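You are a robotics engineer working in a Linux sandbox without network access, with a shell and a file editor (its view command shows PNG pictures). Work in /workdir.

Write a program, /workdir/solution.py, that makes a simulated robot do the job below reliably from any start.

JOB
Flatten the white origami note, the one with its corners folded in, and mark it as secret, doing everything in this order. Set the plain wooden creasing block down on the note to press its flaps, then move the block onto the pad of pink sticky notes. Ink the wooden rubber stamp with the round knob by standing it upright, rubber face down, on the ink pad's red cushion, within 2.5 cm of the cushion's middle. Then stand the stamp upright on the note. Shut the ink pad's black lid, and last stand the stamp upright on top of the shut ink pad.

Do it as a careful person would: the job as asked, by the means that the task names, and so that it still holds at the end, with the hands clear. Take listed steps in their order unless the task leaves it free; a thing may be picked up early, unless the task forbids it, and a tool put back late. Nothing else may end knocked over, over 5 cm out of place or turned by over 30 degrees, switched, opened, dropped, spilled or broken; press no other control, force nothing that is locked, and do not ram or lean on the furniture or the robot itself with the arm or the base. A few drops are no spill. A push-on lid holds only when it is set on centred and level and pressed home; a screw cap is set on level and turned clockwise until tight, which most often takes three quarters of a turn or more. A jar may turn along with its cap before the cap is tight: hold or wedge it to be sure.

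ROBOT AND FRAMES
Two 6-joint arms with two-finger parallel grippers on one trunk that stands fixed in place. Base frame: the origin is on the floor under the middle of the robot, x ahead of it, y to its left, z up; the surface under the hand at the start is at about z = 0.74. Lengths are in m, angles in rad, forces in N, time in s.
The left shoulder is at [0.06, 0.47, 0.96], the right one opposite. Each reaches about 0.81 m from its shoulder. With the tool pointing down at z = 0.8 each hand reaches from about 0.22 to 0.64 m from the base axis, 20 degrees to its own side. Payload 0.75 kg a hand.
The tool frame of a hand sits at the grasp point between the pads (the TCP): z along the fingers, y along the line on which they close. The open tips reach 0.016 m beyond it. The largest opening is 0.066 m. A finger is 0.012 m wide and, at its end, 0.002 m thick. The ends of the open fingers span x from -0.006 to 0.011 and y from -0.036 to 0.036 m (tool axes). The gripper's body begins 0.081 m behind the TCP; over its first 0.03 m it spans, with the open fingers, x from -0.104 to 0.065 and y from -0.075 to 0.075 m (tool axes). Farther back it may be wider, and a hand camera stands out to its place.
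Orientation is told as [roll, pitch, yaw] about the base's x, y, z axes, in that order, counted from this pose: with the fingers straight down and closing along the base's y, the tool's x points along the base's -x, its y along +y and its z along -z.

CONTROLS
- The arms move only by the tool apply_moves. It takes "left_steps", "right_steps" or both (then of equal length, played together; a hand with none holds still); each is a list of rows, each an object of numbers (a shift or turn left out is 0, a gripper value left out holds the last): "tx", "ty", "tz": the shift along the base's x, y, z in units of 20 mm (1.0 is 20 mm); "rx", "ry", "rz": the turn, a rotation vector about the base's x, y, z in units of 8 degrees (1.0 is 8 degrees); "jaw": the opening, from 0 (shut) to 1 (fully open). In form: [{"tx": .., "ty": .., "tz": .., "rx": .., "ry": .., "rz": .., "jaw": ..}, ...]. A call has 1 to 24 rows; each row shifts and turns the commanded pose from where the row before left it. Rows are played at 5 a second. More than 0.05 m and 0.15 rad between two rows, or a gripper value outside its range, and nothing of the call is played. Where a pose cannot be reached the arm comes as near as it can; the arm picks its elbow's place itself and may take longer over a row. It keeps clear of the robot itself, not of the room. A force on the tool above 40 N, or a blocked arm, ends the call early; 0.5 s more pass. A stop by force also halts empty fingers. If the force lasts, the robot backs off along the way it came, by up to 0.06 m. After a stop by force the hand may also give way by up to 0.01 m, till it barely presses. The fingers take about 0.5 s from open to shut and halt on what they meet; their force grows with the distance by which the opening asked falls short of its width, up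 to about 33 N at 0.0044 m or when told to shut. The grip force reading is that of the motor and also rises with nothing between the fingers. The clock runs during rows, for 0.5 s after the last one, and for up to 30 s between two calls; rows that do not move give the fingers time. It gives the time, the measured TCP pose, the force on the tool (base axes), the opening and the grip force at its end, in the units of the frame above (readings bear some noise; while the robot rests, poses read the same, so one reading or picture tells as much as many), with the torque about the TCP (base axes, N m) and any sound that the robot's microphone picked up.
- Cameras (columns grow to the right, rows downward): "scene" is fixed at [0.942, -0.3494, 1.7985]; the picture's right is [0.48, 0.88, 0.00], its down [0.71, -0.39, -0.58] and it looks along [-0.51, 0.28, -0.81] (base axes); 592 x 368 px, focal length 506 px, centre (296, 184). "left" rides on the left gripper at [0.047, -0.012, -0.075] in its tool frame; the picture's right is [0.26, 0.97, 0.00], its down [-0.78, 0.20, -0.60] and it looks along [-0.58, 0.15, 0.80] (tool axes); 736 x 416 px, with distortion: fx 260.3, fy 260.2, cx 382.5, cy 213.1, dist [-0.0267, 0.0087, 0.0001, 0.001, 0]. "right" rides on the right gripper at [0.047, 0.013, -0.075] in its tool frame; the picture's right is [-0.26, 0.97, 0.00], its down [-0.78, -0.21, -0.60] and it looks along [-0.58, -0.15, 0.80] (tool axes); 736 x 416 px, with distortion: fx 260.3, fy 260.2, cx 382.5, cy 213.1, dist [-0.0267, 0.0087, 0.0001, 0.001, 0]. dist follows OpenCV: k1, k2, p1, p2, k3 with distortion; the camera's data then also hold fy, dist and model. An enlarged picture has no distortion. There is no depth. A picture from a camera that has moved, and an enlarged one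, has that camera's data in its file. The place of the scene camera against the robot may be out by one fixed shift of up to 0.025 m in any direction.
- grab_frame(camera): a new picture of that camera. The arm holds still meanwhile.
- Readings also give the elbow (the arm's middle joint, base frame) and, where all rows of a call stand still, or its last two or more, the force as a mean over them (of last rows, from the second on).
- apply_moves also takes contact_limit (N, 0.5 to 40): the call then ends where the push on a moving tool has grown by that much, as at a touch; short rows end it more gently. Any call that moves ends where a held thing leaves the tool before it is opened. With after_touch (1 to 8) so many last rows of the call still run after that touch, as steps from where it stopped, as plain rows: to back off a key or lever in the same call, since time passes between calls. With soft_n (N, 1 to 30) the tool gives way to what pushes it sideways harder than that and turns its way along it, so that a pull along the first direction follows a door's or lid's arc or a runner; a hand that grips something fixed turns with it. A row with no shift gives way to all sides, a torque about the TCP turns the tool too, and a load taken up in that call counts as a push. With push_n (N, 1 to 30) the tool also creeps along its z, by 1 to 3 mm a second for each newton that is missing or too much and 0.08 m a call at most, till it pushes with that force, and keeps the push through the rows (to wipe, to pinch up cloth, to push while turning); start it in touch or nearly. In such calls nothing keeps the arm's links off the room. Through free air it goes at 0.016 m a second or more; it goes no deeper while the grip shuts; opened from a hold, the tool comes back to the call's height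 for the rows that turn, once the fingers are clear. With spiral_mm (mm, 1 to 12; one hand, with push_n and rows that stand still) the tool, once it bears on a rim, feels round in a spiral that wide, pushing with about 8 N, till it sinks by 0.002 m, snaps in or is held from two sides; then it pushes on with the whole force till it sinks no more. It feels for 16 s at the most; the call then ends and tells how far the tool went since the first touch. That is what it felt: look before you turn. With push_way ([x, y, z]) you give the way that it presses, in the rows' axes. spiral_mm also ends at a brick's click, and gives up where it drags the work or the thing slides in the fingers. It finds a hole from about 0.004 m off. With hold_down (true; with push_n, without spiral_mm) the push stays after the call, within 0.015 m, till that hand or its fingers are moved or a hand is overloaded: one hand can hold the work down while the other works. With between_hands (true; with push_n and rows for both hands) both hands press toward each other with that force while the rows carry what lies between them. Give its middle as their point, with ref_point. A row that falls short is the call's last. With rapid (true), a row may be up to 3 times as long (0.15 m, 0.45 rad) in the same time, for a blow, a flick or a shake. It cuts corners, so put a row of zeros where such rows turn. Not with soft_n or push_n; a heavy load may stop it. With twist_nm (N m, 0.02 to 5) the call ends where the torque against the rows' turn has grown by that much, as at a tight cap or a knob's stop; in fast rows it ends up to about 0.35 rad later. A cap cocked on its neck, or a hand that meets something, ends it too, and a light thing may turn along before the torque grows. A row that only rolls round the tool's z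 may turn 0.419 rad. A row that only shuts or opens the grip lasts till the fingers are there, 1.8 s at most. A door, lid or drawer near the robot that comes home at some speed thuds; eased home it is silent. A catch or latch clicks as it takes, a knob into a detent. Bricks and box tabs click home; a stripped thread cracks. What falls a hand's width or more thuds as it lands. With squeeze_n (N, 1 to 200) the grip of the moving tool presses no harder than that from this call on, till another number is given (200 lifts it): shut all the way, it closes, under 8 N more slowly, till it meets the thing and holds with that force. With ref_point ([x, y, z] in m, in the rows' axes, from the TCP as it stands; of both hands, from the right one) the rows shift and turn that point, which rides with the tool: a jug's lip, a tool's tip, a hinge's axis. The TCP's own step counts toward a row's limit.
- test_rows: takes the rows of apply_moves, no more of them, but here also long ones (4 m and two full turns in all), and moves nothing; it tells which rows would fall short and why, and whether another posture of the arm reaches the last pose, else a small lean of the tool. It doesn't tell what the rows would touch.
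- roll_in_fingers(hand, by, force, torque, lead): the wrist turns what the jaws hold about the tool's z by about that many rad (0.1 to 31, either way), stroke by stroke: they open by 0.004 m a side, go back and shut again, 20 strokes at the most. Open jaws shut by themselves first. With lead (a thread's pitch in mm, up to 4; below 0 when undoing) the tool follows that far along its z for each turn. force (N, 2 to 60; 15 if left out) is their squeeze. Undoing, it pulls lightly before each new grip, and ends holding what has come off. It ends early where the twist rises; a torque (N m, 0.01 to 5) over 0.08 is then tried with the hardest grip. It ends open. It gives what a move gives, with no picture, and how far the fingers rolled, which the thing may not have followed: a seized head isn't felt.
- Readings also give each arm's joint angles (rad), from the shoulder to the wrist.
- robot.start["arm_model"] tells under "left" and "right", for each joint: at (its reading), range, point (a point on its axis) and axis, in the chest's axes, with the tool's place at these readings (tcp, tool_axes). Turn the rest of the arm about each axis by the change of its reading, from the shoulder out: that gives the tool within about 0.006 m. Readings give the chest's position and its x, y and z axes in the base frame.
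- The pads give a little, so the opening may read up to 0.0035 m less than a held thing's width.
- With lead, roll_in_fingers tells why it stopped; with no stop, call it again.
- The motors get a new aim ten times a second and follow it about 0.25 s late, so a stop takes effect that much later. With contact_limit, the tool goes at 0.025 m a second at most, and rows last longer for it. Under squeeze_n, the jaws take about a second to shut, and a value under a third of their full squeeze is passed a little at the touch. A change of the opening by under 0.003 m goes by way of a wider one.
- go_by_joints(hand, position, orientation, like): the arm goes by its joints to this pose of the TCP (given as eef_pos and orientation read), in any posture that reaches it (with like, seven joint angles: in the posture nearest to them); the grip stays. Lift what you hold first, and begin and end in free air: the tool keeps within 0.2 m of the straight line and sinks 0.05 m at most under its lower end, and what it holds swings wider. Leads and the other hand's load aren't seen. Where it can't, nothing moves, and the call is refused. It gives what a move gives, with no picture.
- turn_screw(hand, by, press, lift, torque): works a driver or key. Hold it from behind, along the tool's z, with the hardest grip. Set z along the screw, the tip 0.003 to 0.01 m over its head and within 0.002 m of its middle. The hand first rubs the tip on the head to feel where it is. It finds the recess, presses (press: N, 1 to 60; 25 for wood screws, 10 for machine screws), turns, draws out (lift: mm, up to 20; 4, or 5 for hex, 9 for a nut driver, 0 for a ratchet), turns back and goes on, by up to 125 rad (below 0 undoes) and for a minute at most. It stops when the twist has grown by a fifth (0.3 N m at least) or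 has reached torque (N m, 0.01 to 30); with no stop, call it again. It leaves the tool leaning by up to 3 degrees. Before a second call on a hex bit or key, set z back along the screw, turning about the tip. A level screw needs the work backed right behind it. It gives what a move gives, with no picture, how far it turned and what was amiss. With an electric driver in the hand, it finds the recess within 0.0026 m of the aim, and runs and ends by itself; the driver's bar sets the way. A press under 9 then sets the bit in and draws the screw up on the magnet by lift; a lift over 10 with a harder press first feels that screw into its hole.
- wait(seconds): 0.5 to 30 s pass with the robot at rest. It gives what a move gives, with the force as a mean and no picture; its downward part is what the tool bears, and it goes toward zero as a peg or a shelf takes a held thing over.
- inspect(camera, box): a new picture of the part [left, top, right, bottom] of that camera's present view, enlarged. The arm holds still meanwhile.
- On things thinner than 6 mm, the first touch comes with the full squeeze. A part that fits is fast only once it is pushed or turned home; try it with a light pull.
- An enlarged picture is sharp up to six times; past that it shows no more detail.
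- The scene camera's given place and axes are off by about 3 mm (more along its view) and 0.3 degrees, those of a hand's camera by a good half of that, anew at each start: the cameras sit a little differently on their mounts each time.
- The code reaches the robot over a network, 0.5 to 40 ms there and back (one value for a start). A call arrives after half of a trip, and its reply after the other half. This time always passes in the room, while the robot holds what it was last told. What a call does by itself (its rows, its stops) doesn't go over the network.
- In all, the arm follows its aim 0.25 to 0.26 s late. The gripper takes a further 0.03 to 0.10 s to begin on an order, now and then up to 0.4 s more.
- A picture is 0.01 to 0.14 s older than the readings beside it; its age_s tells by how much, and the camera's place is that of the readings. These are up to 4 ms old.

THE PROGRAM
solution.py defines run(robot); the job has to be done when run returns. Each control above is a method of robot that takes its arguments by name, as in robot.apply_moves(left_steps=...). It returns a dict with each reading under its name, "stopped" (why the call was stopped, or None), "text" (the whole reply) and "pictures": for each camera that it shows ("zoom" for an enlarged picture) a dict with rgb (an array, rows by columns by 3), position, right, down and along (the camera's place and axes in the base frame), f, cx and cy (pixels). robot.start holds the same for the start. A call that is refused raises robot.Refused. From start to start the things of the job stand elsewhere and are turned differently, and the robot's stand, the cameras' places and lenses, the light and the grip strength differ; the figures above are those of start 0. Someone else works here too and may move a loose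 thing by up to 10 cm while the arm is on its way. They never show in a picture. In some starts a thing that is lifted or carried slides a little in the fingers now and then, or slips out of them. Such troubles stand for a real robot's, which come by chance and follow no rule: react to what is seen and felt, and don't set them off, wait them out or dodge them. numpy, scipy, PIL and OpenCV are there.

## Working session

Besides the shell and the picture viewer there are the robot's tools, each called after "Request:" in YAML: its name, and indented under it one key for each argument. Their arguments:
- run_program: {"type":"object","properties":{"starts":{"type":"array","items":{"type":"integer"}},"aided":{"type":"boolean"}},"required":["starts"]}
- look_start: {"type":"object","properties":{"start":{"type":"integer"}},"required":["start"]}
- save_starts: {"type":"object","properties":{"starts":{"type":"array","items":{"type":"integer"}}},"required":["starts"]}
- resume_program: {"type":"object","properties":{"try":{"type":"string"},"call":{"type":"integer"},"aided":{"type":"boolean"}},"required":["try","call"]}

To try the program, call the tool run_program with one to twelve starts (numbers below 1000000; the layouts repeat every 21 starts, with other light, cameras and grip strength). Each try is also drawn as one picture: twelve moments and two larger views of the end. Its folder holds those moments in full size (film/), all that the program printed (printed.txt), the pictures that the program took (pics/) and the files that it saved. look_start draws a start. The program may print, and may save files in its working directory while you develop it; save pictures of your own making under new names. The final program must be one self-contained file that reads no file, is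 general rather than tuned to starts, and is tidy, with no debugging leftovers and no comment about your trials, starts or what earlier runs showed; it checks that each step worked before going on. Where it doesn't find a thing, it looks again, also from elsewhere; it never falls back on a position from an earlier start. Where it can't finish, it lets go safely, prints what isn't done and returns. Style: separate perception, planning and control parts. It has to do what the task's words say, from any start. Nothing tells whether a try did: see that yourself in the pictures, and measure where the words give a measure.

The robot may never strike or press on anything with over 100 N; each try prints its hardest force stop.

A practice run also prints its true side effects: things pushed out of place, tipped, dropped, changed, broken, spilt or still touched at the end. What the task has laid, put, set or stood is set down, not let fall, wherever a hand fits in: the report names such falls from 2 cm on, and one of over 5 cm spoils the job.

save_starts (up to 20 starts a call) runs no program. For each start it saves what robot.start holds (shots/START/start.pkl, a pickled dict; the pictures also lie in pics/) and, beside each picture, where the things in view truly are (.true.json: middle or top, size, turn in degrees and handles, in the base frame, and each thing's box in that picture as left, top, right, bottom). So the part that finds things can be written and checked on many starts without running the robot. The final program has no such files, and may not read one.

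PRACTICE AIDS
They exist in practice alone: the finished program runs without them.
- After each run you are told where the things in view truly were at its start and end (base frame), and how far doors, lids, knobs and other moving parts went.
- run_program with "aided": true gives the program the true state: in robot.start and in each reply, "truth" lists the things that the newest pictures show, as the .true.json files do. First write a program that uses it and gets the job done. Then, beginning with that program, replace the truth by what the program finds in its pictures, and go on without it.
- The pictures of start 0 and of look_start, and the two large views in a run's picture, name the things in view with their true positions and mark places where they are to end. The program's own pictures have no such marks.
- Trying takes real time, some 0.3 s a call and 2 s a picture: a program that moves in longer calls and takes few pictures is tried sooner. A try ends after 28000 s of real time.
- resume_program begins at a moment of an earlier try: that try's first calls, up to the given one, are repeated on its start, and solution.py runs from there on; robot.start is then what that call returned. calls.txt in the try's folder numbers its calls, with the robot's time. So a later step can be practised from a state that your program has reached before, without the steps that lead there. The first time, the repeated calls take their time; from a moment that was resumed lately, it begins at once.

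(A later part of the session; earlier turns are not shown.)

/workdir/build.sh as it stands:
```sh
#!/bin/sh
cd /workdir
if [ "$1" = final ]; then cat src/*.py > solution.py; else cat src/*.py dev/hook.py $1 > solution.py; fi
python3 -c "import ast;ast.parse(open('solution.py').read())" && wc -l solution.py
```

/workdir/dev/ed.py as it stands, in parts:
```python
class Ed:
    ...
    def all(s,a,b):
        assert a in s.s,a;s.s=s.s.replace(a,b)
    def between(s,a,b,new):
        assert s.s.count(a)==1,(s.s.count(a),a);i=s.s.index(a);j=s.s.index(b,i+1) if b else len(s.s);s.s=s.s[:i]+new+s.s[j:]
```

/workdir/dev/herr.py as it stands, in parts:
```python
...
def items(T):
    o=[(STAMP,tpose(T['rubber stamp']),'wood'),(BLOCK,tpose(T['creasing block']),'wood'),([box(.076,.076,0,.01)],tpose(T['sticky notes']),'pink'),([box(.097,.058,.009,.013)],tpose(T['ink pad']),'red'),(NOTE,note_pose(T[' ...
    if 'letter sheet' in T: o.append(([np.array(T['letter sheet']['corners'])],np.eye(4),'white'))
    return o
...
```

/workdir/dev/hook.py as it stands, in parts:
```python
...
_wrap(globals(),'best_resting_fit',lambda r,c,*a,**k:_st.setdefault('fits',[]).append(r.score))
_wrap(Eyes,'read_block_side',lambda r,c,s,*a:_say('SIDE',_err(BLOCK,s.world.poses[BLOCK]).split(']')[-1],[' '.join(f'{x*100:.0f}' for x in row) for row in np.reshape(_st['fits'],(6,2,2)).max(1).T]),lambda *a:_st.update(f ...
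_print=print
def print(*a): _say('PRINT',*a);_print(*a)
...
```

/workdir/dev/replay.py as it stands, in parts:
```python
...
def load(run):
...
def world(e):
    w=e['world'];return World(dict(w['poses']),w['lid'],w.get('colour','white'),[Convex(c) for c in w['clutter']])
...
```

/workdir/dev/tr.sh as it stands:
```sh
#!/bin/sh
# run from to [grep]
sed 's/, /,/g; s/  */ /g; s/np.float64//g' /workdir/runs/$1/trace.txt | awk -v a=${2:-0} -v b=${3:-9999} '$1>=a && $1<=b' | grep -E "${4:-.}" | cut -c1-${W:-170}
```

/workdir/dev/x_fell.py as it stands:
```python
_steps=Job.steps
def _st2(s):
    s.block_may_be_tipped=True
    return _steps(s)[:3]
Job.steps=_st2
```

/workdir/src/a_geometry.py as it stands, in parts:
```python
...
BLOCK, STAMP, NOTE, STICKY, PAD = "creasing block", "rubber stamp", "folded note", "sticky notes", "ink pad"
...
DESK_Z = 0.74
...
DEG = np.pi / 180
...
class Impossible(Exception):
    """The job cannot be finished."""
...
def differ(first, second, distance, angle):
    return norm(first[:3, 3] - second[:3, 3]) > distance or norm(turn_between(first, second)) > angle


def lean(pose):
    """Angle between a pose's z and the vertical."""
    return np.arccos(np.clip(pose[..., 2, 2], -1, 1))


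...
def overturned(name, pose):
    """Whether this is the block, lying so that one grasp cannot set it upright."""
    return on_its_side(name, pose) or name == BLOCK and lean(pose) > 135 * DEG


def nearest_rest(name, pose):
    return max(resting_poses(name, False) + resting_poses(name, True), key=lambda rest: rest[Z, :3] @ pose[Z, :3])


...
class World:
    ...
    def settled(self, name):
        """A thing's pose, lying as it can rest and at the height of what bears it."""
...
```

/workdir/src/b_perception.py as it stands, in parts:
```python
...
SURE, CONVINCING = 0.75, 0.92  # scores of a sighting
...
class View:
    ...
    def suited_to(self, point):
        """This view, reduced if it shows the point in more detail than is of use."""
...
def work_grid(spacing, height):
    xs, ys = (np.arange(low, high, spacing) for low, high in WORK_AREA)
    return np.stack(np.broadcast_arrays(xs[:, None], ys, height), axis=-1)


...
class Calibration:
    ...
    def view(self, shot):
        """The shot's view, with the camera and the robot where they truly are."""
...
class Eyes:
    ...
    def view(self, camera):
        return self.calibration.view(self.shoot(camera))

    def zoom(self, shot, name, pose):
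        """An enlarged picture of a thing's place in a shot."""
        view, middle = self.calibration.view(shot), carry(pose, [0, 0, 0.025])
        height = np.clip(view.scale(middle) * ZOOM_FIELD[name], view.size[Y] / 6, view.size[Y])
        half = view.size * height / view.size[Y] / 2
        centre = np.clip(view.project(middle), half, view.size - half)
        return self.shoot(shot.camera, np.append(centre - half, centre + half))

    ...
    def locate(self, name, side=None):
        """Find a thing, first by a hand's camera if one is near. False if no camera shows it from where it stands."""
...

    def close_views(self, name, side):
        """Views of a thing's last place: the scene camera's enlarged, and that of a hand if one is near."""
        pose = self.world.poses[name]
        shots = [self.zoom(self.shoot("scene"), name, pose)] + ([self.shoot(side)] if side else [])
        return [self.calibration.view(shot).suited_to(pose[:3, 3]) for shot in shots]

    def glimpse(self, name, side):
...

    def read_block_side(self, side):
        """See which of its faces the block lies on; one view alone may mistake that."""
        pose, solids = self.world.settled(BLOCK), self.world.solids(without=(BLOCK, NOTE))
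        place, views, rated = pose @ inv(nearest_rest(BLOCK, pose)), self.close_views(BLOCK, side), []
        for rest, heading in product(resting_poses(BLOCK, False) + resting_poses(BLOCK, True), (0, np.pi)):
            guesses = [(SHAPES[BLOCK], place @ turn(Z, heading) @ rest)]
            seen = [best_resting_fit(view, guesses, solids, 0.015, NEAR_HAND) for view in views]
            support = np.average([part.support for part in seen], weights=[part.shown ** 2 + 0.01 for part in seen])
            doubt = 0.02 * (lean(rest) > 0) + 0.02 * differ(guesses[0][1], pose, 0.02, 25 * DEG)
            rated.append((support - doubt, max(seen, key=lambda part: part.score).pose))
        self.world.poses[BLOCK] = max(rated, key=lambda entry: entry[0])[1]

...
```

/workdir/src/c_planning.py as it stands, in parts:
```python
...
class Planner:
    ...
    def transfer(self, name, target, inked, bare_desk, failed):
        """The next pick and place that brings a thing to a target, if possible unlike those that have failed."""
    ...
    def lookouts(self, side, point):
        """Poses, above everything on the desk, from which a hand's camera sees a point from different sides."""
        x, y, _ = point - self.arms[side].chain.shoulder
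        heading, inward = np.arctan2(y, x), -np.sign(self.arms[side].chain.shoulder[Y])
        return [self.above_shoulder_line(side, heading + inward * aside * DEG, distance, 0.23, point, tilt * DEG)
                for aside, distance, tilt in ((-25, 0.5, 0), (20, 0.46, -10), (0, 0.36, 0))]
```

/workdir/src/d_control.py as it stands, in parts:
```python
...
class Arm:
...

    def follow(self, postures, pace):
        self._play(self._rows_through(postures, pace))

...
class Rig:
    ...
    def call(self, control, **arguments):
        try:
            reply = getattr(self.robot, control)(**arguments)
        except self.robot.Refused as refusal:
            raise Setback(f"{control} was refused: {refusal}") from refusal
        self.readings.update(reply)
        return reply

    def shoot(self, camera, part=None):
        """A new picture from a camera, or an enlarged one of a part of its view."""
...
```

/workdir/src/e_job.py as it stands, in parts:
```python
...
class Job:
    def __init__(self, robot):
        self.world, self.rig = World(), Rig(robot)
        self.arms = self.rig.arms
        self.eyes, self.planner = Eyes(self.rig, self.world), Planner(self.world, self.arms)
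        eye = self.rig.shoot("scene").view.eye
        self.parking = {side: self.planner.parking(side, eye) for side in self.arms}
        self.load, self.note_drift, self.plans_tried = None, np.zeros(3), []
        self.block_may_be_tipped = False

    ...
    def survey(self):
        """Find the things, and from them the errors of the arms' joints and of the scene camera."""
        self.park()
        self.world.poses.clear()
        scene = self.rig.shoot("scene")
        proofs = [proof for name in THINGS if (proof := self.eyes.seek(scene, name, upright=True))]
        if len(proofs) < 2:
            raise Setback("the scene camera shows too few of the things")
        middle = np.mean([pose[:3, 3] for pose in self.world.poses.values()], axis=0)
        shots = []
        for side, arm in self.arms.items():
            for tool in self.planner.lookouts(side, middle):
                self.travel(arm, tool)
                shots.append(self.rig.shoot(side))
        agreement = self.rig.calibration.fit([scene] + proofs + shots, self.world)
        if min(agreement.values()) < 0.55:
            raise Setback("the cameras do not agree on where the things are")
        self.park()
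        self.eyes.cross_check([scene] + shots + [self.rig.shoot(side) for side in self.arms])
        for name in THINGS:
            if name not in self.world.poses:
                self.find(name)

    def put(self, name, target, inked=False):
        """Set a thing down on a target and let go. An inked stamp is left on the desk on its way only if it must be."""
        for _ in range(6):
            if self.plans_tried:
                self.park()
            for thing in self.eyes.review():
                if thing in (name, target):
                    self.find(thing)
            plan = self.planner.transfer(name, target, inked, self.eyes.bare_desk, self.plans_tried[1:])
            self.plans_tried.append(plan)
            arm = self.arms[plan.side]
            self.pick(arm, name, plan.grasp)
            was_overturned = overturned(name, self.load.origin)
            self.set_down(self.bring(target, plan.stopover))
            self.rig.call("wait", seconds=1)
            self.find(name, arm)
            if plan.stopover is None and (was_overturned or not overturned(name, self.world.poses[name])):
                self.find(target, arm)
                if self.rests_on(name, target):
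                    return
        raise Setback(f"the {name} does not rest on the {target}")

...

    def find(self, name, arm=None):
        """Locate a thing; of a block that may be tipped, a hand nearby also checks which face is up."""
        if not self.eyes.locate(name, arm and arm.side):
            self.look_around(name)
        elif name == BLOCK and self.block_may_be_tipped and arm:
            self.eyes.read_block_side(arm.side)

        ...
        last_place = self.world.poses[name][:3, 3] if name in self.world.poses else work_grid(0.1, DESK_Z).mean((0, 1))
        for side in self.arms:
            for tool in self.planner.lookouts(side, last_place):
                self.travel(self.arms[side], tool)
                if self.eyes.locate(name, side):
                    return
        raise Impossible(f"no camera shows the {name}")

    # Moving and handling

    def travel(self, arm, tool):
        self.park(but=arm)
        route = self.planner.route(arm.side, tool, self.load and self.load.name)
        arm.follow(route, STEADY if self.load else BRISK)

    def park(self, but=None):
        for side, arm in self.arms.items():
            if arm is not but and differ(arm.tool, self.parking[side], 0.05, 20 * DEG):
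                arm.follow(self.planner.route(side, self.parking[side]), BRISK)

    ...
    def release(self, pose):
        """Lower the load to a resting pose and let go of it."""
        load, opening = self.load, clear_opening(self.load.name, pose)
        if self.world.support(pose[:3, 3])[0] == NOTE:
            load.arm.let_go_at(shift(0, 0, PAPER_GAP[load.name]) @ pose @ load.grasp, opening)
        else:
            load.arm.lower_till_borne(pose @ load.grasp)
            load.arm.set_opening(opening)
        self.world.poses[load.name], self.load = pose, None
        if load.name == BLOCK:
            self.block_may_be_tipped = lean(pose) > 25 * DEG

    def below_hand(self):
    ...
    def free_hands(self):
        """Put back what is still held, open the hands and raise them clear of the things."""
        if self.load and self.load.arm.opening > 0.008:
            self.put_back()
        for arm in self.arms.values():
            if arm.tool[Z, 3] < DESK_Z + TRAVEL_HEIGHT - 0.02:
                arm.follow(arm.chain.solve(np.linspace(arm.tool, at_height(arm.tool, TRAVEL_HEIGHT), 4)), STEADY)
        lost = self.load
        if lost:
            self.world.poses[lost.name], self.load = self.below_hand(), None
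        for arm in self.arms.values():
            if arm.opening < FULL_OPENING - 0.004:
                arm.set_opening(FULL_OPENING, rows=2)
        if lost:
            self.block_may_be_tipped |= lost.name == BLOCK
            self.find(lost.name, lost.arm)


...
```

```bash
cd /workdir; cat > dev/grips.py <<'E'
import pickle,glob,sys,numpy as np
for r in sorted(glob.glob('/workdir/runs/'+sys.argv[1]+'*/log.pkl')):
    L=[e for e in pickle.load(open(r,'rb'))['log'] if e['kind']=='call' and e['control']=='apply_moves']
    for i,e in enumerate(L):
        s=[k for k in e['args'] if k.endswith('_steps')][0];rows=e['args'][s];s=s[:-6]
        if rows[0].get('jaw')==0 and 'tz' in rows[0] and e['reply'][s+'_eef_pos'][2]<0.795:
            o=[]
            for f in L[i-1:i+7]:
                if s+'_steps' not in f['args']: continue
                R=f['reply'];o.append(f"{R[s+'_opening']*1e3:.1f}/{R[s+'_gripper_force']:.0f}"+('!' if R['stopped'] else ''))
                if len(o)>2 and not .005<R[s+'_opening']<.04: break
            print(r.split('/')[-2][-7:],s[0],f"{e['reply']['clock']:.0f}",*o)
E
python3 dev/grips.py 037; echo; python3 dev/grips.py 02[3-8] | awk '{n++; if ($0 ~ /!| 0\.0\//) {k++; print}} END{print k"/"n}'
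```

```text
tart105 r 57 39.0/0 30.0/9 30.0/10 30.0/10 30.0/10 30.0/10 30.0/10 50.0/0
tart105 r 93 39.0/0 28.3/9 28.0/10 27.2/9 27.2/10 27.2/9 27.2/9 27.2/10
tart108 r 54 39.4/0 27.9/9 27.9/9 27.9/9 27.5/10 27.5/10 27.5/11 50.0/0
tart108 l 92 39.1/0 30.3/10 12.2/0! 0.7/0
tart121 r 60 39.0/0 29.7/9 29.7/10 29.7/10 29.7/10 29.7/9 50.5/0
tart121 r 90 39.5/0 27.5/9 27.5/10 27.5/10 27.5/9 27.5/10 27.5/10 27.2/10
start84 r 58 38.5/0 30.5/10 30.5/10 30.2/10 30.2/10 30.2/9 30.2/9 30.2/10
start84 r 106 39.0/0 30.0/9 30.0/10 30.0/10 30.0/10 30.0/10 30.0/10 30.0/9
start85 r 62 39.0/0 28.5/10 28.5/10 28.5/10 28.5/10 50.1/0
start85 r 93 39.4/0 30.9/10 27.3/0 4.9/0!
start85 r 124 39.0/0 30.6/10 30.6/11 30.6/10 30.6/10 30.6/10 30.6/11 30.6/10
start86 r 62 39.1/0 29.3/9 20.2/0 0.0/6!
start86 r 89 38.9/0 30.7/10 31.2/0 0.0/9!
start86 r 116 39.6/0 28.1/9 28.1/10 28.1/10 27.8/10 27.8/10 27.8/10 49.9/0
start86 l 159 39.6/0 28.8/10 28.8/10 28.6/9 28.6/10 28.6/10 28.6/10 28.6/10
start87 r 53 39.1/0 29.1/10 29.1/10 29.1/10 29.1/10 29.1/10 29.1/10 50.3/0
start87 l 90 39.0/0 29.8/12 29.8/11 29.8/11 29.8/11 29.8/11 29.8/11 29.8/11
start88 r 67 39.0/0 31.7/10 31.7/10 31.7/10 31.7/10 49.7/0
start88 l 107 39.0/0 30.2/10 30.2/10 30.2/10 30.2/10 30.2/9 30.2/10 30.2/9
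start89 r 62 39.1/0 32.3/10 32.3/10 32.3/10 32.3/9 32.3/9 50.3/0
start89 r 104 39.1/0 29.8/9 29.8/9 29.8/9 29.8/10 29.8/10 29.8/10 29.8/10
start90 r 56 38.5/0 28.9/10 10.7/0! 0.0/10
start90 r 84 38.9/0 28.9/9 28.9/10 28.9/10 28.9/10 28.9/10 49.6/0
start90 l 122 38.5/0 30.7/9 30.7/10 30.3/10 30.3/10 30.3/10 30.3/9 30.3/10

start56 l 96 38.5/0 27.5/33 27.5/33 0.0/26!
start66 r 66 39.0/0 30.8/23 0.0/17
start68 r 58 39.3/0 28.2/30 0.0/22
start72 r 54 38.6/0 29.3/33 29.3/33 0.0/26!
start74 l 200 35.1/4 24.9/33! 24.9/33 24.9/33 24.9/33 24.9/33 24.9/33 24.9/33
start74 l 230 34.2/1 24.9/33 24.9/33 24.9/33! 24.9/33 24.9/33 24.9/33 24.9/33
start74 l 288 33.6/0 27.0/33! 27.0/33 27.0/33 27.0/33 27.0/33 27.0/33 27.0/32
start74 l 309 34.2/2 24.9/33! 24.9/33 24.9/33 24.9/34 24.9/33 24.9/33 24.9/33
start74 l 338 35.4/4 25.2/33 25.2/32 25.2/33! 25.2/33 25.2/33 24.9/33 24.9/33
start77 r 58 38.9/0 33.3/22 0.0/18!
start78 r 63 39.2/0 29.4/23 29.4/23 19.6/0 0.0/18!
11/75
```

```bash
cd /workdir; python3 - <<'E'
import sys;sys.path.insert(0,'dev')
from ed import Ed
with Ed('b') as e:
    e.r('''    def read_block_side(self, side):
        """See which of its faces the block lies on; one view alone may mistake that."""
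        pose, solids = self.world.settled(BLOCK), self.world.solids(without=(BLOCK, NOTE))
        place, views, rated = pose @ inv(nearest_rest(BLOCK, pose)), self.close_views(BLOCK, side), []
''','''    def read_block_side(self, views):
        """See which of its faces the block lies on."""
        pose, solids = self.world.settled(BLOCK), self.world.solids(without=(BLOCK, NOTE))
        place, rated = pose @ inv(nearest_rest(BLOCK, pose)), []
''')
    e.r('''            doubt = 0.02 * (lean(rest) > 0) + 0.02 * differ(guesses[0][1], pose, 0.02, 25 * DEG)
            rated.append((support - doubt, max(seen, key=lambda part: part.score).pose))
''','''            rated.append((support - 0.02 * (lean(rest) > 0), max(seen, key=lambda part: part.score).pose))
''')
    e.r('''    def close_views(self, name, side):
        """Views of a thing's last place: the scene camera's enlarged, and that of a hand if one is near."""
        pose = self.world.poses[name]
        shots = [self.zoom(self.shoot("scene"), name, pose)] + ([self.shoot(side)] if side else [])
        return [self.calibration.view(shot).suited_to(pose[:3, 3]) for shot in shots]
''','''    def close_up(self, camera, name):
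        """A camera's enlarged view of a thing's last place."""
        return self.calibration.view(self.zoom(self.shoot(camera), name, self.world.poses[name]))

    def close_views(self, name, side):
        """Views of a thing's last place: the scene camera's enlarged, and that of a hand if one is near."""
        views = [self.close_up("scene", name)] + ([self.view(side)] if side else [])
        return [view.suited_to(self.world.poses[name][:3, 3]) for view in views]
''')
with Ed('e') as e:
    e.r('''        shots = []
        for side, arm in self.arms.items():
            for tool in self.planner.lookouts(side, middle):
                self.travel(arm, tool)
                shots.append(self.rig.shoot(side))
''','''        shots = [self.rig.shoot(side) for side in self.tour(middle)]
''')
    e.between('    def find(self, name, arm=None):','    # Moving and handling','''    def tour(self, point):
        """Take the hands' cameras to several places from which they see a point; yields the side at each."""
        for side, arm in self.arms.items():
            for tool in self.planner.lookouts(side, point):
                self.travel(arm, tool)
                yield side

    def find(self, name, arm=None):
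        """Locate a thing; if need be with the arms out of the way, or else with them over the desk."""
        if self.eyes.locate(name, arm and arm.side):
            return
        self.park()
        last_place = self.world.poses[name][:3, 3] if name in self.world.poses else work_grid(0.1, DESK_Z).mean((0, 1))
        if not self.eyes.locate(name) and not any(self.eyes.locate(name, side) for side in self.tour(last_place)):
            raise Impossible(f"no camera shows the {name}")

    def examine_block(self):
        """See from all sides how the block lies, as in a single view one face may pass for another."""
        views = [self.eyes.close_up(side, BLOCK) for side in self.tour(self.world.poses[BLOCK][:3, 3])]
        self.park()
        self.eyes.read_block_side(views + [self.eyes.close_up("scene", BLOCK)])
        self.block_has_fallen = False

''')
    e.r('''        if load.name == BLOCK:
            self.block_may_be_tipped = lean(pose) > 25 * DEG
''','')
    e.r('''            plan = self.planner.transfer(''','''            if name == BLOCK and (self.block_has_fallen or overturned(name, self.world.poses[name])):
                self.examine_block()
            plan = self.planner.transfer(''')
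    e.r('''        if self.load and self.load.arm.opening > 0.008:
''','''        if self.load and self.load.arm.holds_something():
''')
with Ed('d') as e:
    e.r('''    def follow(self, postures, pace):''','''    def holds_something(self):
        """Whether the jaws stay apart when they are given the time to shut."""
        self.rig.call("wait", seconds=1)
        return self.opening > 0.008

    def follow(self, postures, pace):''')
s=open('dev/hook.py').read()
s=s.replace("np.reshape(_st['fits'],(6,2,2)).max(1).T])","np.reshape(_st['fits'],(6,2,-1)).max(1).T],np.round(100*np.reshape(_st['fits'],(6,2,-1)).mean(2).max(1)))")
open('dev/hook.py','w').write(s)
open('dev/x_fell.py','w').write('''_steps=Job.steps
def _st2(s):
    st=_steps(s);ex=('examine',s.examine_block)
    return [st[0],ex,st[1],ex,st[2],ex]
Job.steps=_st2
''')
E
sed -i 's/block_may_be_tipped/block_has_fallen/' src/e_job.py; cat dev/ed.py; sed -n '/# Looking/,/def travel/p' src/e_job.py; ./build.sh dev/x_fell.py
```

```text
class Ed:
    def __init__(s,n):
        import glob;s.p=glob.glob(f'/workdir/src/{n}_*.py')[0] if len(n)==1 else n;s.s=open(s.p).read()
    def __enter__(s): return s
    def __exit__(s,t,*a):
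        if t is None: open(s.p,'w').write(s.s)
    def r(s,a,b):
        assert s.s.count(a)==1,(s.s.count(a),a);s.s=s.s.replace(a,b)
    def all(s,a,b):
        assert a in s.s,a;s.s=s.s.replace(a,b)
    def between(s,a,b,new):
        assert s.s.count(a)==1,(s.s.count(a),a);i=s.s.index(a);j=s.s.index(b,i+1) if b else len(s.s);s.s=s.s[:i]+new+s.s[j:]
    # Looking

    def tour(self, point):
        """Take the hands' cameras to several places from which they see a point; yields the side at each."""
        for side, arm in self.arms.items():
            for tool in self.planner.lookouts(side, point):
                self.travel(arm, tool)
                yield side

    def find(self, name, arm=None):
        """Locate a thing; if need be with the arms out of the way, or else with them over the desk."""
        if self.eyes.locate(name, arm and arm.side):
            return
        self.park()
        last_place = self.world.poses[name][:3, 3] if name in self.world.poses else work_grid(0.1, DESK_Z).mean((0, 1))
        if not self.eyes.locate(name) and not any(self.eyes.locate(name, side) for side in self.tour(last_place)):
            raise Impossible(f"no camera shows the {name}")

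    def examine_block(self):
        """See from all sides how the block lies, as in a single view one face may pass for another."""
        views = [self.eyes.close_up(side, BLOCK) for side in self.tour(self.world.poses[BLOCK][:3, 3])]
        self.park()
        self.eyes.read_block_side(views + [self.eyes.close_up("scene", BLOCK)])
        self.block_has_fallen = False

    # Moving and handling

    def travel(self, arm, tool):
2005 solution.py
```

```bash
cd /workdir; python3 - <<'E'
import sys;sys.path.insert(0,'dev')
from ed import Ed
with Ed('b') as e:
    e.r('"""See which of its faces the block lies on."""','"""See which of its faces the block lies on; False if the views do not show it at its last place."""')
    e.r('''        self.world.poses[BLOCK] = max(rated, key=lambda entry: entry[0])[1]
''','''        support, pose = max(rated, key=lambda entry: entry[0])
        if support > SURE:
            self.world.poses[BLOCK] = pose
        return support > SURE
''')
with Ed('e') as e:
    e.r('''        self.eyes.read_block_side(views + [self.eyes.close_up("scene", BLOCK)])
        self.block_has_fallen = False
''','''        self.block_in_doubt = not self.eyes.read_block_side(views + [self.eyes.close_up("scene", BLOCK)])
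''')
    e.all('block_has_fallen','block_in_doubt')
E
./build.sh dev/x_fell.py
```

```text
2007 solution.py
```

Request:
resume_program:
  try: "030_start121"
  call: 57
  aided: true

```text
start 121: the program ran to its end; ended at 401 s after 225 calls; force stops 0; side effects: none; picture: runs/038_start121/film.png
truly, at the start (base frame, m): creasing block middle [0.484, -0.252, 0.752], turned 49.0 degrees; folded note middle [0.283, -0.17, 0.744], its own corners [[0.296, -0.138, 0.761], [0.279, -0.204, 0.76], [0.257, -0.308, 0.752], [0.327, -0.037, 0.751]], 58% lying open; sticky notes middle [0.474, 0.062, 0.745], turned -112.0 degrees; rubber stamp middle [0.547, -0.142, 0.777], turned -135.0 degrees; ink pad middle [0.576, -0.002, 0.746], turned -155.0 degrees; ink pad lid middle [0.598, -0.047, 0.784], turned to 100.1 degrees (shut 0.0, open 178.0); pencil middle [0.367, -0.452, 0.827], turned -134.0 degrees; colored pencil middle [0.361, -0.458, 0.826], turned -135.0 degrees; colored pencil middle [0.355, -0.463, 0.827], turned -136.0 degrees; pencil pot middle [0.348, -0.445, 0.788], turned -135.0 degrees; eraser middle [0.319, -0.478, 0.749], turned -79.0 degrees; tape spool middle [0.298, -0.526, 0.784], turned -65.0 degrees; tape roll middle [0.296, -0.522, 0.783], turned -65.0 degrees; tape dispenser middle [0.297, -0.525, 0.768], turned -65.0 degrees; letter sheet middle [0.633, 0.251, 0.74], its own corners [[0.601, 0.425, 0.74], [0.457, 0.264, 0.74], [0.664, 0.077, 0.74], [0.809, 0.238, 0.74]], 100% lying open; pen cap middle [0.251, -0.521, 0.745], turned 157.0 degrees
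truly, at the end (base frame, m): creasing block middle [0.477, 0.064, 0.762], turned -172.0 degrees; folded note middle [0.284, -0.17, 0.744], its own corners [[0.297, -0.139, 0.761], [0.279, -0.205, 0.76], [0.256, -0.308, 0.752], [0.329, -0.038, 0.751]], 58% lying open; sticky notes middle [0.475, 0.062, 0.745], turned -112.0 degrees; rubber stamp middle [0.547, -0.142, 0.777], turned -135.0 degrees; ink pad middle [0.576, -0.002, 0.746], turned -155.0 degrees; ink pad lid middle [0.598, -0.047, 0.784], turned to 100.1 degrees (shut 0.0, open 178.0); colored pencil middle [0.355, -0.463, 0.827], turned -136.0 degrees; colored pencil middle [0.361, -0.458, 0.826], turned -135.0 degrees; pencil middle [0.367, -0.452, 0.827], turned -134.0 degrees; tape spool middle [0.298, -0.526, 0.784], turned -65.0 degrees; tape roll middle [0.296, -0.522, 0.783], turned -65.0 degrees; pencil pot middle [0.348, -0.445, 0.788], turned -135.0 degrees; tape dispenser middle [0.297, -0.525, 0.768], turned -65.0 degrees; eraser middle [0.319, -0.478, 0.749], turned -79.0 degrees; black pen middle [0.228, -0.575, 0.745], turned 157.0 degrees; used-up tape core middle [0.237, -0.689, 0.749], turned -135.0 degrees
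truly, parts that move: ink pad lid turns from 0 (shut) to 178 (open) degrees: 100.1 at the start, 100.1 to 100.1 on the way, 100.1 at the end; crayon case lid turns from 0 (shut) to 115 (open) degrees: -0 at the start, -0 to -0 on the way, -0 at the end; hole punch lever turns from 0 (shut) to 27 (open) degrees: -0 at the start, -0 to -0 on the way, -0 at the end
```

Request:
run_program:
  starts: [108,52,60,74,78]
  aided: true

```text
start 108: the program ran to its end; ended at 257 s after 204 calls; force stops 0; side effects: none; picture: runs/039_start108/film.png
truly, at the start (base frame, m): creasing block middle [0.426, -0.295, 0.752], turned -76.0 degrees; folded note middle [0.319, -0.135, 0.744], its own corners [[0.331, -0.103, 0.761], [0.314, -0.169, 0.76], [0.292, -0.272, 0.752], [0.362, -0.002, 0.751]], 58% lying open; sticky notes middle [0.518, 0.192, 0.745], turned 142.0 degrees; rubber stamp middle [0.626, -0.111, 0.777], turned -135.0 degrees; ink pad middle [0.486, 0.053, 0.746], turned 12.0 degrees; ink pad lid middle [0.475, 0.102, 0.784], turned to 100.1 degrees (shut 0.0, open 178.0); pencil middle [0.402, -0.417, 0.827], turned -134.0 degrees; colored pencil middle [0.396, -0.422, 0.826], turned -135.0 degrees; colored pencil middle [0.39, -0.428, 0.827], turned -136.0 degrees; pencil pot middle [0.383, -0.409, 0.788], turned -135.0 degrees; eraser middle [0.354, -0.443, 0.749], turned -79.0 degrees; tape spool middle [0.333, -0.491, 0.784], turned -65.0 degrees; tape roll middle [0.332, -0.487, 0.783], turned -65.0 degrees; tape dispenser middle [0.333, -0.49, 0.768], turned -65.0 degrees; pen cap middle [0.286, -0.486, 0.745], turned 157.0 degrees; letter sheet middle [0.668, 0.287, 0.74], its own corners [[0.637, 0.46, 0.74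], [0.492, 0.3, 0.74], [0.7, 0.113, 0.74], [0.844, 0.273, 0.74]], 100% lying open
truly, at the end (base frame, m): creasing block middle [0.519, 0.191, 0.762], turned -127.0 degrees; folded note middle [0.318, -0.134, 0.744], its own corners [[0.331, -0.102, 0.761], [0.313, -0.168, 0.76], [0.291, -0.271, 0.751], [0.361, -0.001, 0.751]], 58% lying open; sticky notes middle [0.518, 0.192, 0.745], turned 142.0 degrees; rubber stamp middle [0.626, -0.111, 0.777], turned -135.0 degrees; ink pad middle [0.486, 0.053, 0.746], turned 12.0 degrees; ink pad lid middle [0.475, 0.102, 0.784], turned to 100.1 degrees (shut 0.0, open 178.0); colored pencil middle [0.39, -0.428, 0.827], turned -136.0 degrees; colored pencil middle [0.396, -0.422, 0.826], turned -135.0 degrees; pencil middle [0.402, -0.417, 0.827], turned -134.0 degrees; pencil pot middle [0.383, -0.409, 0.788], turned -135.0 degrees; tape spool middle [0.333, -0.491, 0.784], turned -65.0 degrees; tape roll middle [0.332, -0.487, 0.783], turned -65.0 degrees; eraser middle [0.354, -0.443, 0.749], turned -79.0 degrees; tape dispenser middle [0.333, -0.49, 0.768], turned -65.0 degrees; pen cap middle [0.286, -0.486, 0.745], turned 157.0 degrees; black pen middle [0.263, -0.54, 0.745], turned 157.0 degrees
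truly, parts that move: ink pad lid turns from 0 (shut) to 178 (open) degrees: 100.1 at the start, 100.1 to 100.1 on the way, 100.1 at the end; crayon case lid turns from 0 (shut) to 115 (open) degrees: -0 at the start, -0 to -0 on the way, -0 at the end; hole punch lever turns from 0 (shut) to 27 (open) degrees: -0 at the start, -0 to -0 on the way, -0 at the end
Trying again, as a move was stopped in row 16 (left hand): the held thing left the tool.

start 52: the program ran to its end; ended at 291 s after 198 calls; force stops 0; side effects: none; picture: runs/039_start52/film.png
truly, at the start (base frame, m): creasing block middle [0.371, -0.31, 0.752], turned 120.0 degrees; folded note middle [0.248, -0.135, 0.744], its own corners [[0.261, -0.103, 0.761], [0.244, -0.169, 0.76], [0.221, -0.272, 0.752], [0.291, -0.002, 0.751]], 58% lying open; sticky notes middle [0.381, 0.08, 0.745], turned 55.0 degrees; rubber stamp middle [0.537, -0.18, 0.777], turned -135.0 degrees; ink pad middle [0.492, -0.051, 0.746], turned -7.0 degrees; ink pad lid middle [0.499, -0.001, 0.784], turned to 100.1 degrees (shut 0.0, open 178.0); pencil middle [0.331, -0.417, 0.827], turned -134.0 degrees; colored pencil middle [0.325, -0.423, 0.826], turned -135.0 degrees; colored pencil middle [0.32, -0.428, 0.827], turned -136.0 degrees; pencil pot middle [0.312, -0.41, 0.788], turned -135.0 degrees; tape dispenser middle [0.262, -0.49, 0.768], turned -65.0 degrees
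truly, at the end (base frame, m): creasing block middle [0.376, 0.082, 0.762], turned -155.0 degrees; folded note middle [0.248, -0.135, 0.744], its own corners [[0.261, -0.103, 0.761], [0.244, -0.169, 0.76], [0.222, -0.272, 0.752], [0.292, -0.002, 0.751]], 59% lying open; sticky notes middle [0.381, 0.08, 0.745], turned 55.0 degrees; rubber stamp middle [0.537, -0.18, 0.777], turned -135.0 degrees; ink pad middle [0.492, -0.051, 0.746], turned -7.0 degrees; ink pad lid middle [0.499, -0.001, 0.784], turned to 100.1 degrees (shut 0.0, open 178.0); colored pencil middle [0.32, -0.428, 0.827], turned -136.0 degrees; colored pencil middle [0.325, -0.423, 0.826], turned -135.0 degrees; pencil middle [0.331, -0.417, 0.827], turned -134.0 degrees; tape dispenser middle [0.262, -0.49, 0.768], turned -65.0 degrees; pencil pot middle [0.312, -0.41, 0.788], turned -135.0 degrees; pen cap middle [0.215, -0.486, 0.745], turned 157.0 degrees; used-up tape core middle [0.202, -0.654, 0.749], turned -135.0 degrees; letter sheet middle [0.598, 0.286, 0.74], its own corners [[0.566, 0.46, 0.74], [0.421, 0.3, 0.74], [0.629, 0.113, 0.74], [0.774, 0.273, 0.74]], 100% lying open
truly, parts that move: ink pad lid turns from 0 (shut) to 178 (open) degrees: 100.1 at the start, 100.1 to 100.1 on the way, 100.1 at the end; hole punch lever turns from 0 (shut) to 27 (open) degrees: -0 at the start, -0 to -0 on the way, -0 at the end; crayon case lid turns from 0 (shut) to 115 (open) degrees: -0 at the start, -0 to -0 on the way, -0 at the end
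Trying again, as the sticky notes cannot be seen.

start 60: the program ran to its end; ended at 209 s after 158 calls; force stops 0; side effects: none; picture: runs/039_start60/film.png
truly, at the start (base frame, m): creasing block middle [0.419, -0.271, 0.752], turned -2.0 degrees; folded note middle [0.319, -0.135, 0.744], its own corners [[0.331, -0.103, 0.761], [0.314, -0.169, 0.76], [0.292, -0.272, 0.752], [0.362, -0.002, 0.751]], 58% lying open; sticky notes middle [0.411, 0.079, 0.745], turned -21.0 degrees; rubber stamp middle [0.538, -0.158, 0.777], turned -135.0 degrees; ink pad middle [0.584, -0.02, 0.746], turned -29.0 degrees; ink pad lid middle [0.608, 0.024, 0.784], turned to 100.1 degrees (shut 0.0, open 178.0); pencil middle [0.402, -0.417, 0.827], turned -134.0 degrees; colored pencil middle [0.396, -0.422, 0.826], turned -135.0 degrees; colored pencil middle [0.39, -0.428, 0.827], turned -136.0 degrees; pencil pot middle [0.383, -0.409, 0.788], turned -135.0 degrees; eraser middle [0.354, -0.443, 0.749], turned -79.0 degrees; tape spool middle [0.333, -0.491, 0.784], turned -65.0 degrees; tape roll middle [0.332, -0.487, 0.783], turned -65.0 degrees; tape dispenser middle [0.333, -0.49, 0.768], turned -65.0 degrees; pen cap middle [0.286, -0.486, 0.745], turned 157.0 degrees; black pen middle [0.263, -0.54, 0.745], turned 157.0 degrees
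truly, at the end (base frame, m): creasing block middle [0.411, 0.08, 0.762], turned -140.0 degrees; folded note middle [0.318, -0.135, 0.744], its own corners [[0.331, -0.103, 0.761], [0.313, -0.169, 0.76], [0.291, -0.272, 0.751], [0.362, -0.002, 0.751]], 58% lying open; sticky notes middle [0.411, 0.079, 0.745], turned -21.0 degrees; rubber stamp middle [0.538, -0.158, 0.777], turned -135.0 degrees; ink pad middle [0.584, -0.02, 0.746], turned -29.0 degrees; ink pad lid middle [0.608, 0.024, 0.784], turned to 100.1 degrees (shut 0.0, open 178.0); colored pencil middle [0.39, -0.428, 0.827], turned -136.0 degrees; colored pencil middle [0.396, -0.422, 0.826], turned -135.0 degrees; pencil middle [0.402, -0.417, 0.827], turned -134.0 degrees; pencil pot middle [0.383, -0.409, 0.788], turned -135.0 degrees; tape spool middle [0.333, -0.491, 0.784], turned -65.0 degrees; tape roll middle [0.332, -0.487, 0.783], turned -65.0 degrees; eraser middle [0.354, -0.443, 0.749], turned -79.0 degrees; tape dispenser middle [0.333, -0.49, 0.768], turned -65.0 degrees; pen cap middle [0.286, -0.486, 0.745], turned 157.0 degrees; black pen middle [0.263, -0.54, 0.745], turned 157.0 degrees
truly, parts that move: ink pad lid turns from 0 (shut) to 178 (open) degrees: 100.1 at the start, 100.1 to 100.1 on the way, 100.1 at the end; crayon case lid turns from 0 (shut) to 115 (open) degrees: -0 at the start, -0 to -0 on the way, -0 at the end

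start 74: the program ran to its end; ended at 277 s after 207 calls; force stops 0; side effects: none; picture: runs/039_start74/film.png
truly, at the start (base frame, m): creasing block middle [0.342, -0.338, 0.752], turned -61.0 degrees; folded note middle [0.248, -0.135, 0.744], its own corners [[0.261, -0.103, 0.761], [0.244, -0.169, 0.76], [0.221, -0.272, 0.752], [0.291, -0.002, 0.751]], 58% lying open; sticky notes middle [0.31, 0.154, 0.745], turned -66.0 degrees; rubber stamp middle [0.549, -0.24, 0.777], turned -135.0 degrees; ink pad middle [0.499, 0.047, 0.746], turned 164.0 degrees; ink pad lid middle [0.485, -0.001, 0.784], turned to 100.1 degrees (shut 0.0, open 178.0); pencil middle [0.331, -0.417, 0.827], turned -134.0 degrees; colored pencil middle [0.325, -0.423, 0.826], turned -135.0 degrees; colored pencil middle [0.32, -0.428, 0.827], turned -136.0 degrees; pencil pot middle [0.312, -0.41, 0.788], turned -135.0 degrees; letter sheet middle [0.598, 0.286, 0.74], its own corners [[0.566, 0.46, 0.74], [0.421, 0.3, 0.74], [0.629, 0.113, 0.74], [0.774, 0.273, 0.74]], 100% lying open; eraser middle [0.283, -0.443, 0.749], turned -79.0 degrees; tape spool middle [0.263, -0.491, 0.784], turned -65.0 degrees; tape roll middle [0.261, -0.487, 0.783], turned -65.0 degrees; tape dispenser middle [0.262, -0.49, 0.768], turned -65.0 degrees; ruler middle [0.754, 0.158, 0.741], turned -133.0 degrees
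truly, at the end (base frame, m): creasing block middle [0.306, 0.158, 0.762], turned -112.0 degrees; folded note middle [0.249, -0.134, 0.743], its own corners [[0.263, -0.103, 0.755], [0.245, -0.168, 0.76], [0.222, -0.271, 0.751], [0.293, -0.001, 0.751]], 58% lying open; sticky notes middle [0.302, 0.159, 0.745], turned -66.0 degrees; rubber stamp middle [0.549, -0.24, 0.777], turned -135.0 degrees; ink pad middle [0.499, 0.047, 0.746], turned 164.0 degrees; ink pad lid middle [0.485, -0.001, 0.784], turned to 100.1 degrees (shut 0.0, open 178.0); pencil middle [0.331, -0.417, 0.827], turned -134.0 degrees; colored pencil middle [0.32, -0.428, 0.827], turned -136.0 degrees; colored pencil middle [0.325, -0.423, 0.826], turned -135.0 degrees; pencil pot middle [0.312, -0.41, 0.788], turned -135.0 degrees; tape spool middle [0.263, -0.491, 0.784], turned -65.0 degrees; tape roll middle [0.261, -0.487, 0.783], turned -65.0 degrees; eraser middle [0.283, -0.443, 0.749], turned -79.0 degrees; tape dispenser middle [0.262, -0.49, 0.768], turned -65.0 degrees; black pen middle [0.192, -0.54, 0.745], turned 157.0 degrees; letter sheet middle [0.598, 0.286, 0.74], its own corners [[0.566, 0.46, 0.74], [0.421, 0.3, 0.74], [0.629, 0.113, 0.74], [0.774, 0.273, 0.74]], 100% lying open
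truly, parts that move: ink pad lid turns from 0 (shut) to 178 (open) degrees: 100.1 at the start, 100.1 to 100.1 on the way, 100.1 at the end; crayon case lid turns from 0 (shut) to 115 (open) degrees: -0 at the start, -0 to -0 on the way, -0 at the end
Trying again, as a move was stopped in row 12 (left hand): the held thing left the tool.

start 78: the program ran to its end; ended at 209 s after 154 calls; force stops 0; side effects: none; picture: runs/039_start78/film.png
truly, at the start (base frame, m): creasing block middle [0.409, -0.209, 0.752], turned 17.0 degrees; folded note middle [0.319, -0.064, 0.744], its own corners [[0.331, -0.032, 0.761], [0.314, -0.098, 0.76], [0.292, -0.202, 0.752], [0.362, 0.069, 0.751]], 58% lying open; sticky notes middle [0.332, 0.202, 0.745], turned -141.0 degrees; rubber stamp middle [0.511, -0.184, 0.777], turned -135.0 degrees; ink pad middle [0.54, 0.067, 0.746], turned 27.0 degrees; ink pad lid middle [0.517, 0.111, 0.784], turned to 100.1 degrees (shut 0.0, open 178.0); pencil middle [0.402, -0.346, 0.827], turned -134.0 degrees; colored pencil middle [0.396, -0.352, 0.826], turned -135.0 degrees; colored pencil middle [0.39, -0.357, 0.827], turned -136.0 degrees; pencil pot middle [0.383, -0.339, 0.788], turned -135.0 degrees; eraser middle [0.354, -0.372, 0.749], turned -79.0 degrees; tape spool middle [0.333, -0.42, 0.784], turned -65.0 degrees; tape roll middle [0.332, -0.416, 0.783], turned -65.0 degrees; tape dispenser middle [0.333, -0.419, 0.768], turned -65.0 degrees; pen cap middle [0.286, -0.415, 0.745], turned 157.0 degrees; black pen middle [0.263, -0.469, 0.745], turned 157.0 degrees
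truly, at the end (base frame, m): creasing block middle [0.335, 0.203, 0.762], turned 70.0 degrees; folded note middle [0.318, -0.063, 0.744], its own corners [[0.331, -0.031, 0.761], [0.314, -0.098, 0.76], [0.292, -0.201, 0.752], [0.361, 0.07, 0.751]], 58% lying open; sticky notes middle [0.333, 0.202, 0.745], turned -141.0 degrees; rubber stamp middle [0.511, -0.184, 0.777], turned -135.0 degrees; ink pad middle [0.54, 0.067, 0.746], turned 27.0 degrees; ink pad lid middle [0.517, 0.111, 0.784], turned to 100.1 degrees (shut 0.0, open 178.0); used-up tape core middle [0.272, -0.583, 0.749], turned -135.0 degrees; tape roll middle [0.332, -0.416, 0.783], turned -65.0 degrees; black pen middle [0.263, -0.469, 0.745], turned 157.0 degrees; colored pencil middle [0.39, -0.357, 0.827], turned -136.0 degrees; tape dispenser middle [0.333, -0.419, 0.768], turned -65.0 degrees; colored pencil middle [0.396, -0.352, 0.826], turned -135.0 degrees; pencil middle [0.402, -0.346, 0.827], turned -134.0 degrees; pen cap middle [0.286, -0.415, 0.745], turned 157.0 degrees; eraser middle [0.354, -0.372, 0.749], turned -79.0 degrees; pencil pot middle [0.383, -0.339, 0.788], turned -135.0 degrees
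truly, parts that move: ink pad lid turns from 0 (shut) to 178 (open) degrees: 100.1 at the start, 100.1 to 100.1 on the way, 100.1 at the end
```

```bash
cd /workdir; for d in runs/03[89]*; do r=$(basename $d); echo $r; W=230 dev/tr.sh $r 0 999 'SIDE|PRINT' | sed "s/\['.*'\]//"; done
```

```text
038_start121
 149.9 c53 p35 SIDE yaw -0 lean 180/180  [87. 83. 77. 96. 23. 21.]
 178.7 c77 p50 SIDE yaw -0 lean 180/180  [87. 81. 78. 98. 28. 27.]
 319.0 c161 p86 SIDE yaw -0 lean 0/0  [104. 82. 88. 90. 24. 23.]
 401.4 c225 p113 SIDE yaw -0 lean 0/0  [97. 86. 82. 80. 25. 24.]
039_start108
 65.7 c51 p32 SIDE yaw -0 lean 0/0  [105. 79. 87. 85. 35. 35.]
 128.3 c105 p60 SIDE yaw 1 lean 0/0  [106. 87. 92. 92. 29. 27.]
 152.7 c118 p65 PRINT Trying again,as a move was stopped in row 16 (left hand): the held thing left the tool.
 189.8 c151 p86 SIDE yaw -1 lean 0/0  [103. 82. 87. 83. 35. 34.]
 257.4 c204 p108 SIDE yaw 0 lean 0/0  [98. 73. 80. 72. 30. 31.]
039_start52
 83.7 c53 p32 SIDE yaw -0 lean 0/0  [85. 69. 74. 73. 28. 30.]
 154.1 c107 p62 SIDE yaw 0 lean 0/0  [104. 86. 87. 88. 27. 26.]
 185.4 c132 p78 PRINT Trying again,as the sticky notes cannot be seen.
 290.8 c198 p106 SIDE yaw -1 lean 0/0  [103. 79. 88. 84. 23. 21.]
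039_start60
 73.2 c53 p34 SIDE yaw -0 lean 0/0  [103. 86. 88. 94. 32. 34.]
 132.5 c101 p59 SIDE yaw -0 lean 0/0  [102. 94. 88. 98. 27. 25.]
 208.9 c158 p84 SIDE yaw -1 lean 0/0  [103. 78. 89. 81. 19. 16.]
039_start74
 77.6 c54 p34 SIDE yaw -1 lean 0/0  [80. 65. 71. 65. 28. 29.]
 141.2 c107 p63 SIDE yaw -1 lean 0/0  [94. 87. 94. 91. 27. 26.]
 166.3 c121 p68 PRINT Trying again,as a move was stopped in row 12 (left hand): the held thing left the tool.
 207.0 c155 p89 SIDE yaw -0 lean 0/0  [103. 84. 90. 91. 26. 29.]
 277.0 c207 p111 SIDE yaw 0 lean 0/0  [104. 79. 82. 83. 16. 17.]
039_start78
 71.9 c50 p31 SIDE yaw 0 lean 0/0  [104. 85. 93. 95. 27. 26.]
 135.5 c99 p56 SIDE yaw 0 lean 0/0  [103. 89. 84. 96. 25. 24.]
 208.6 c154 p81 SIDE yaw 1 lean 0/0  [103. 73. 82. 71. 26. 19.]
```

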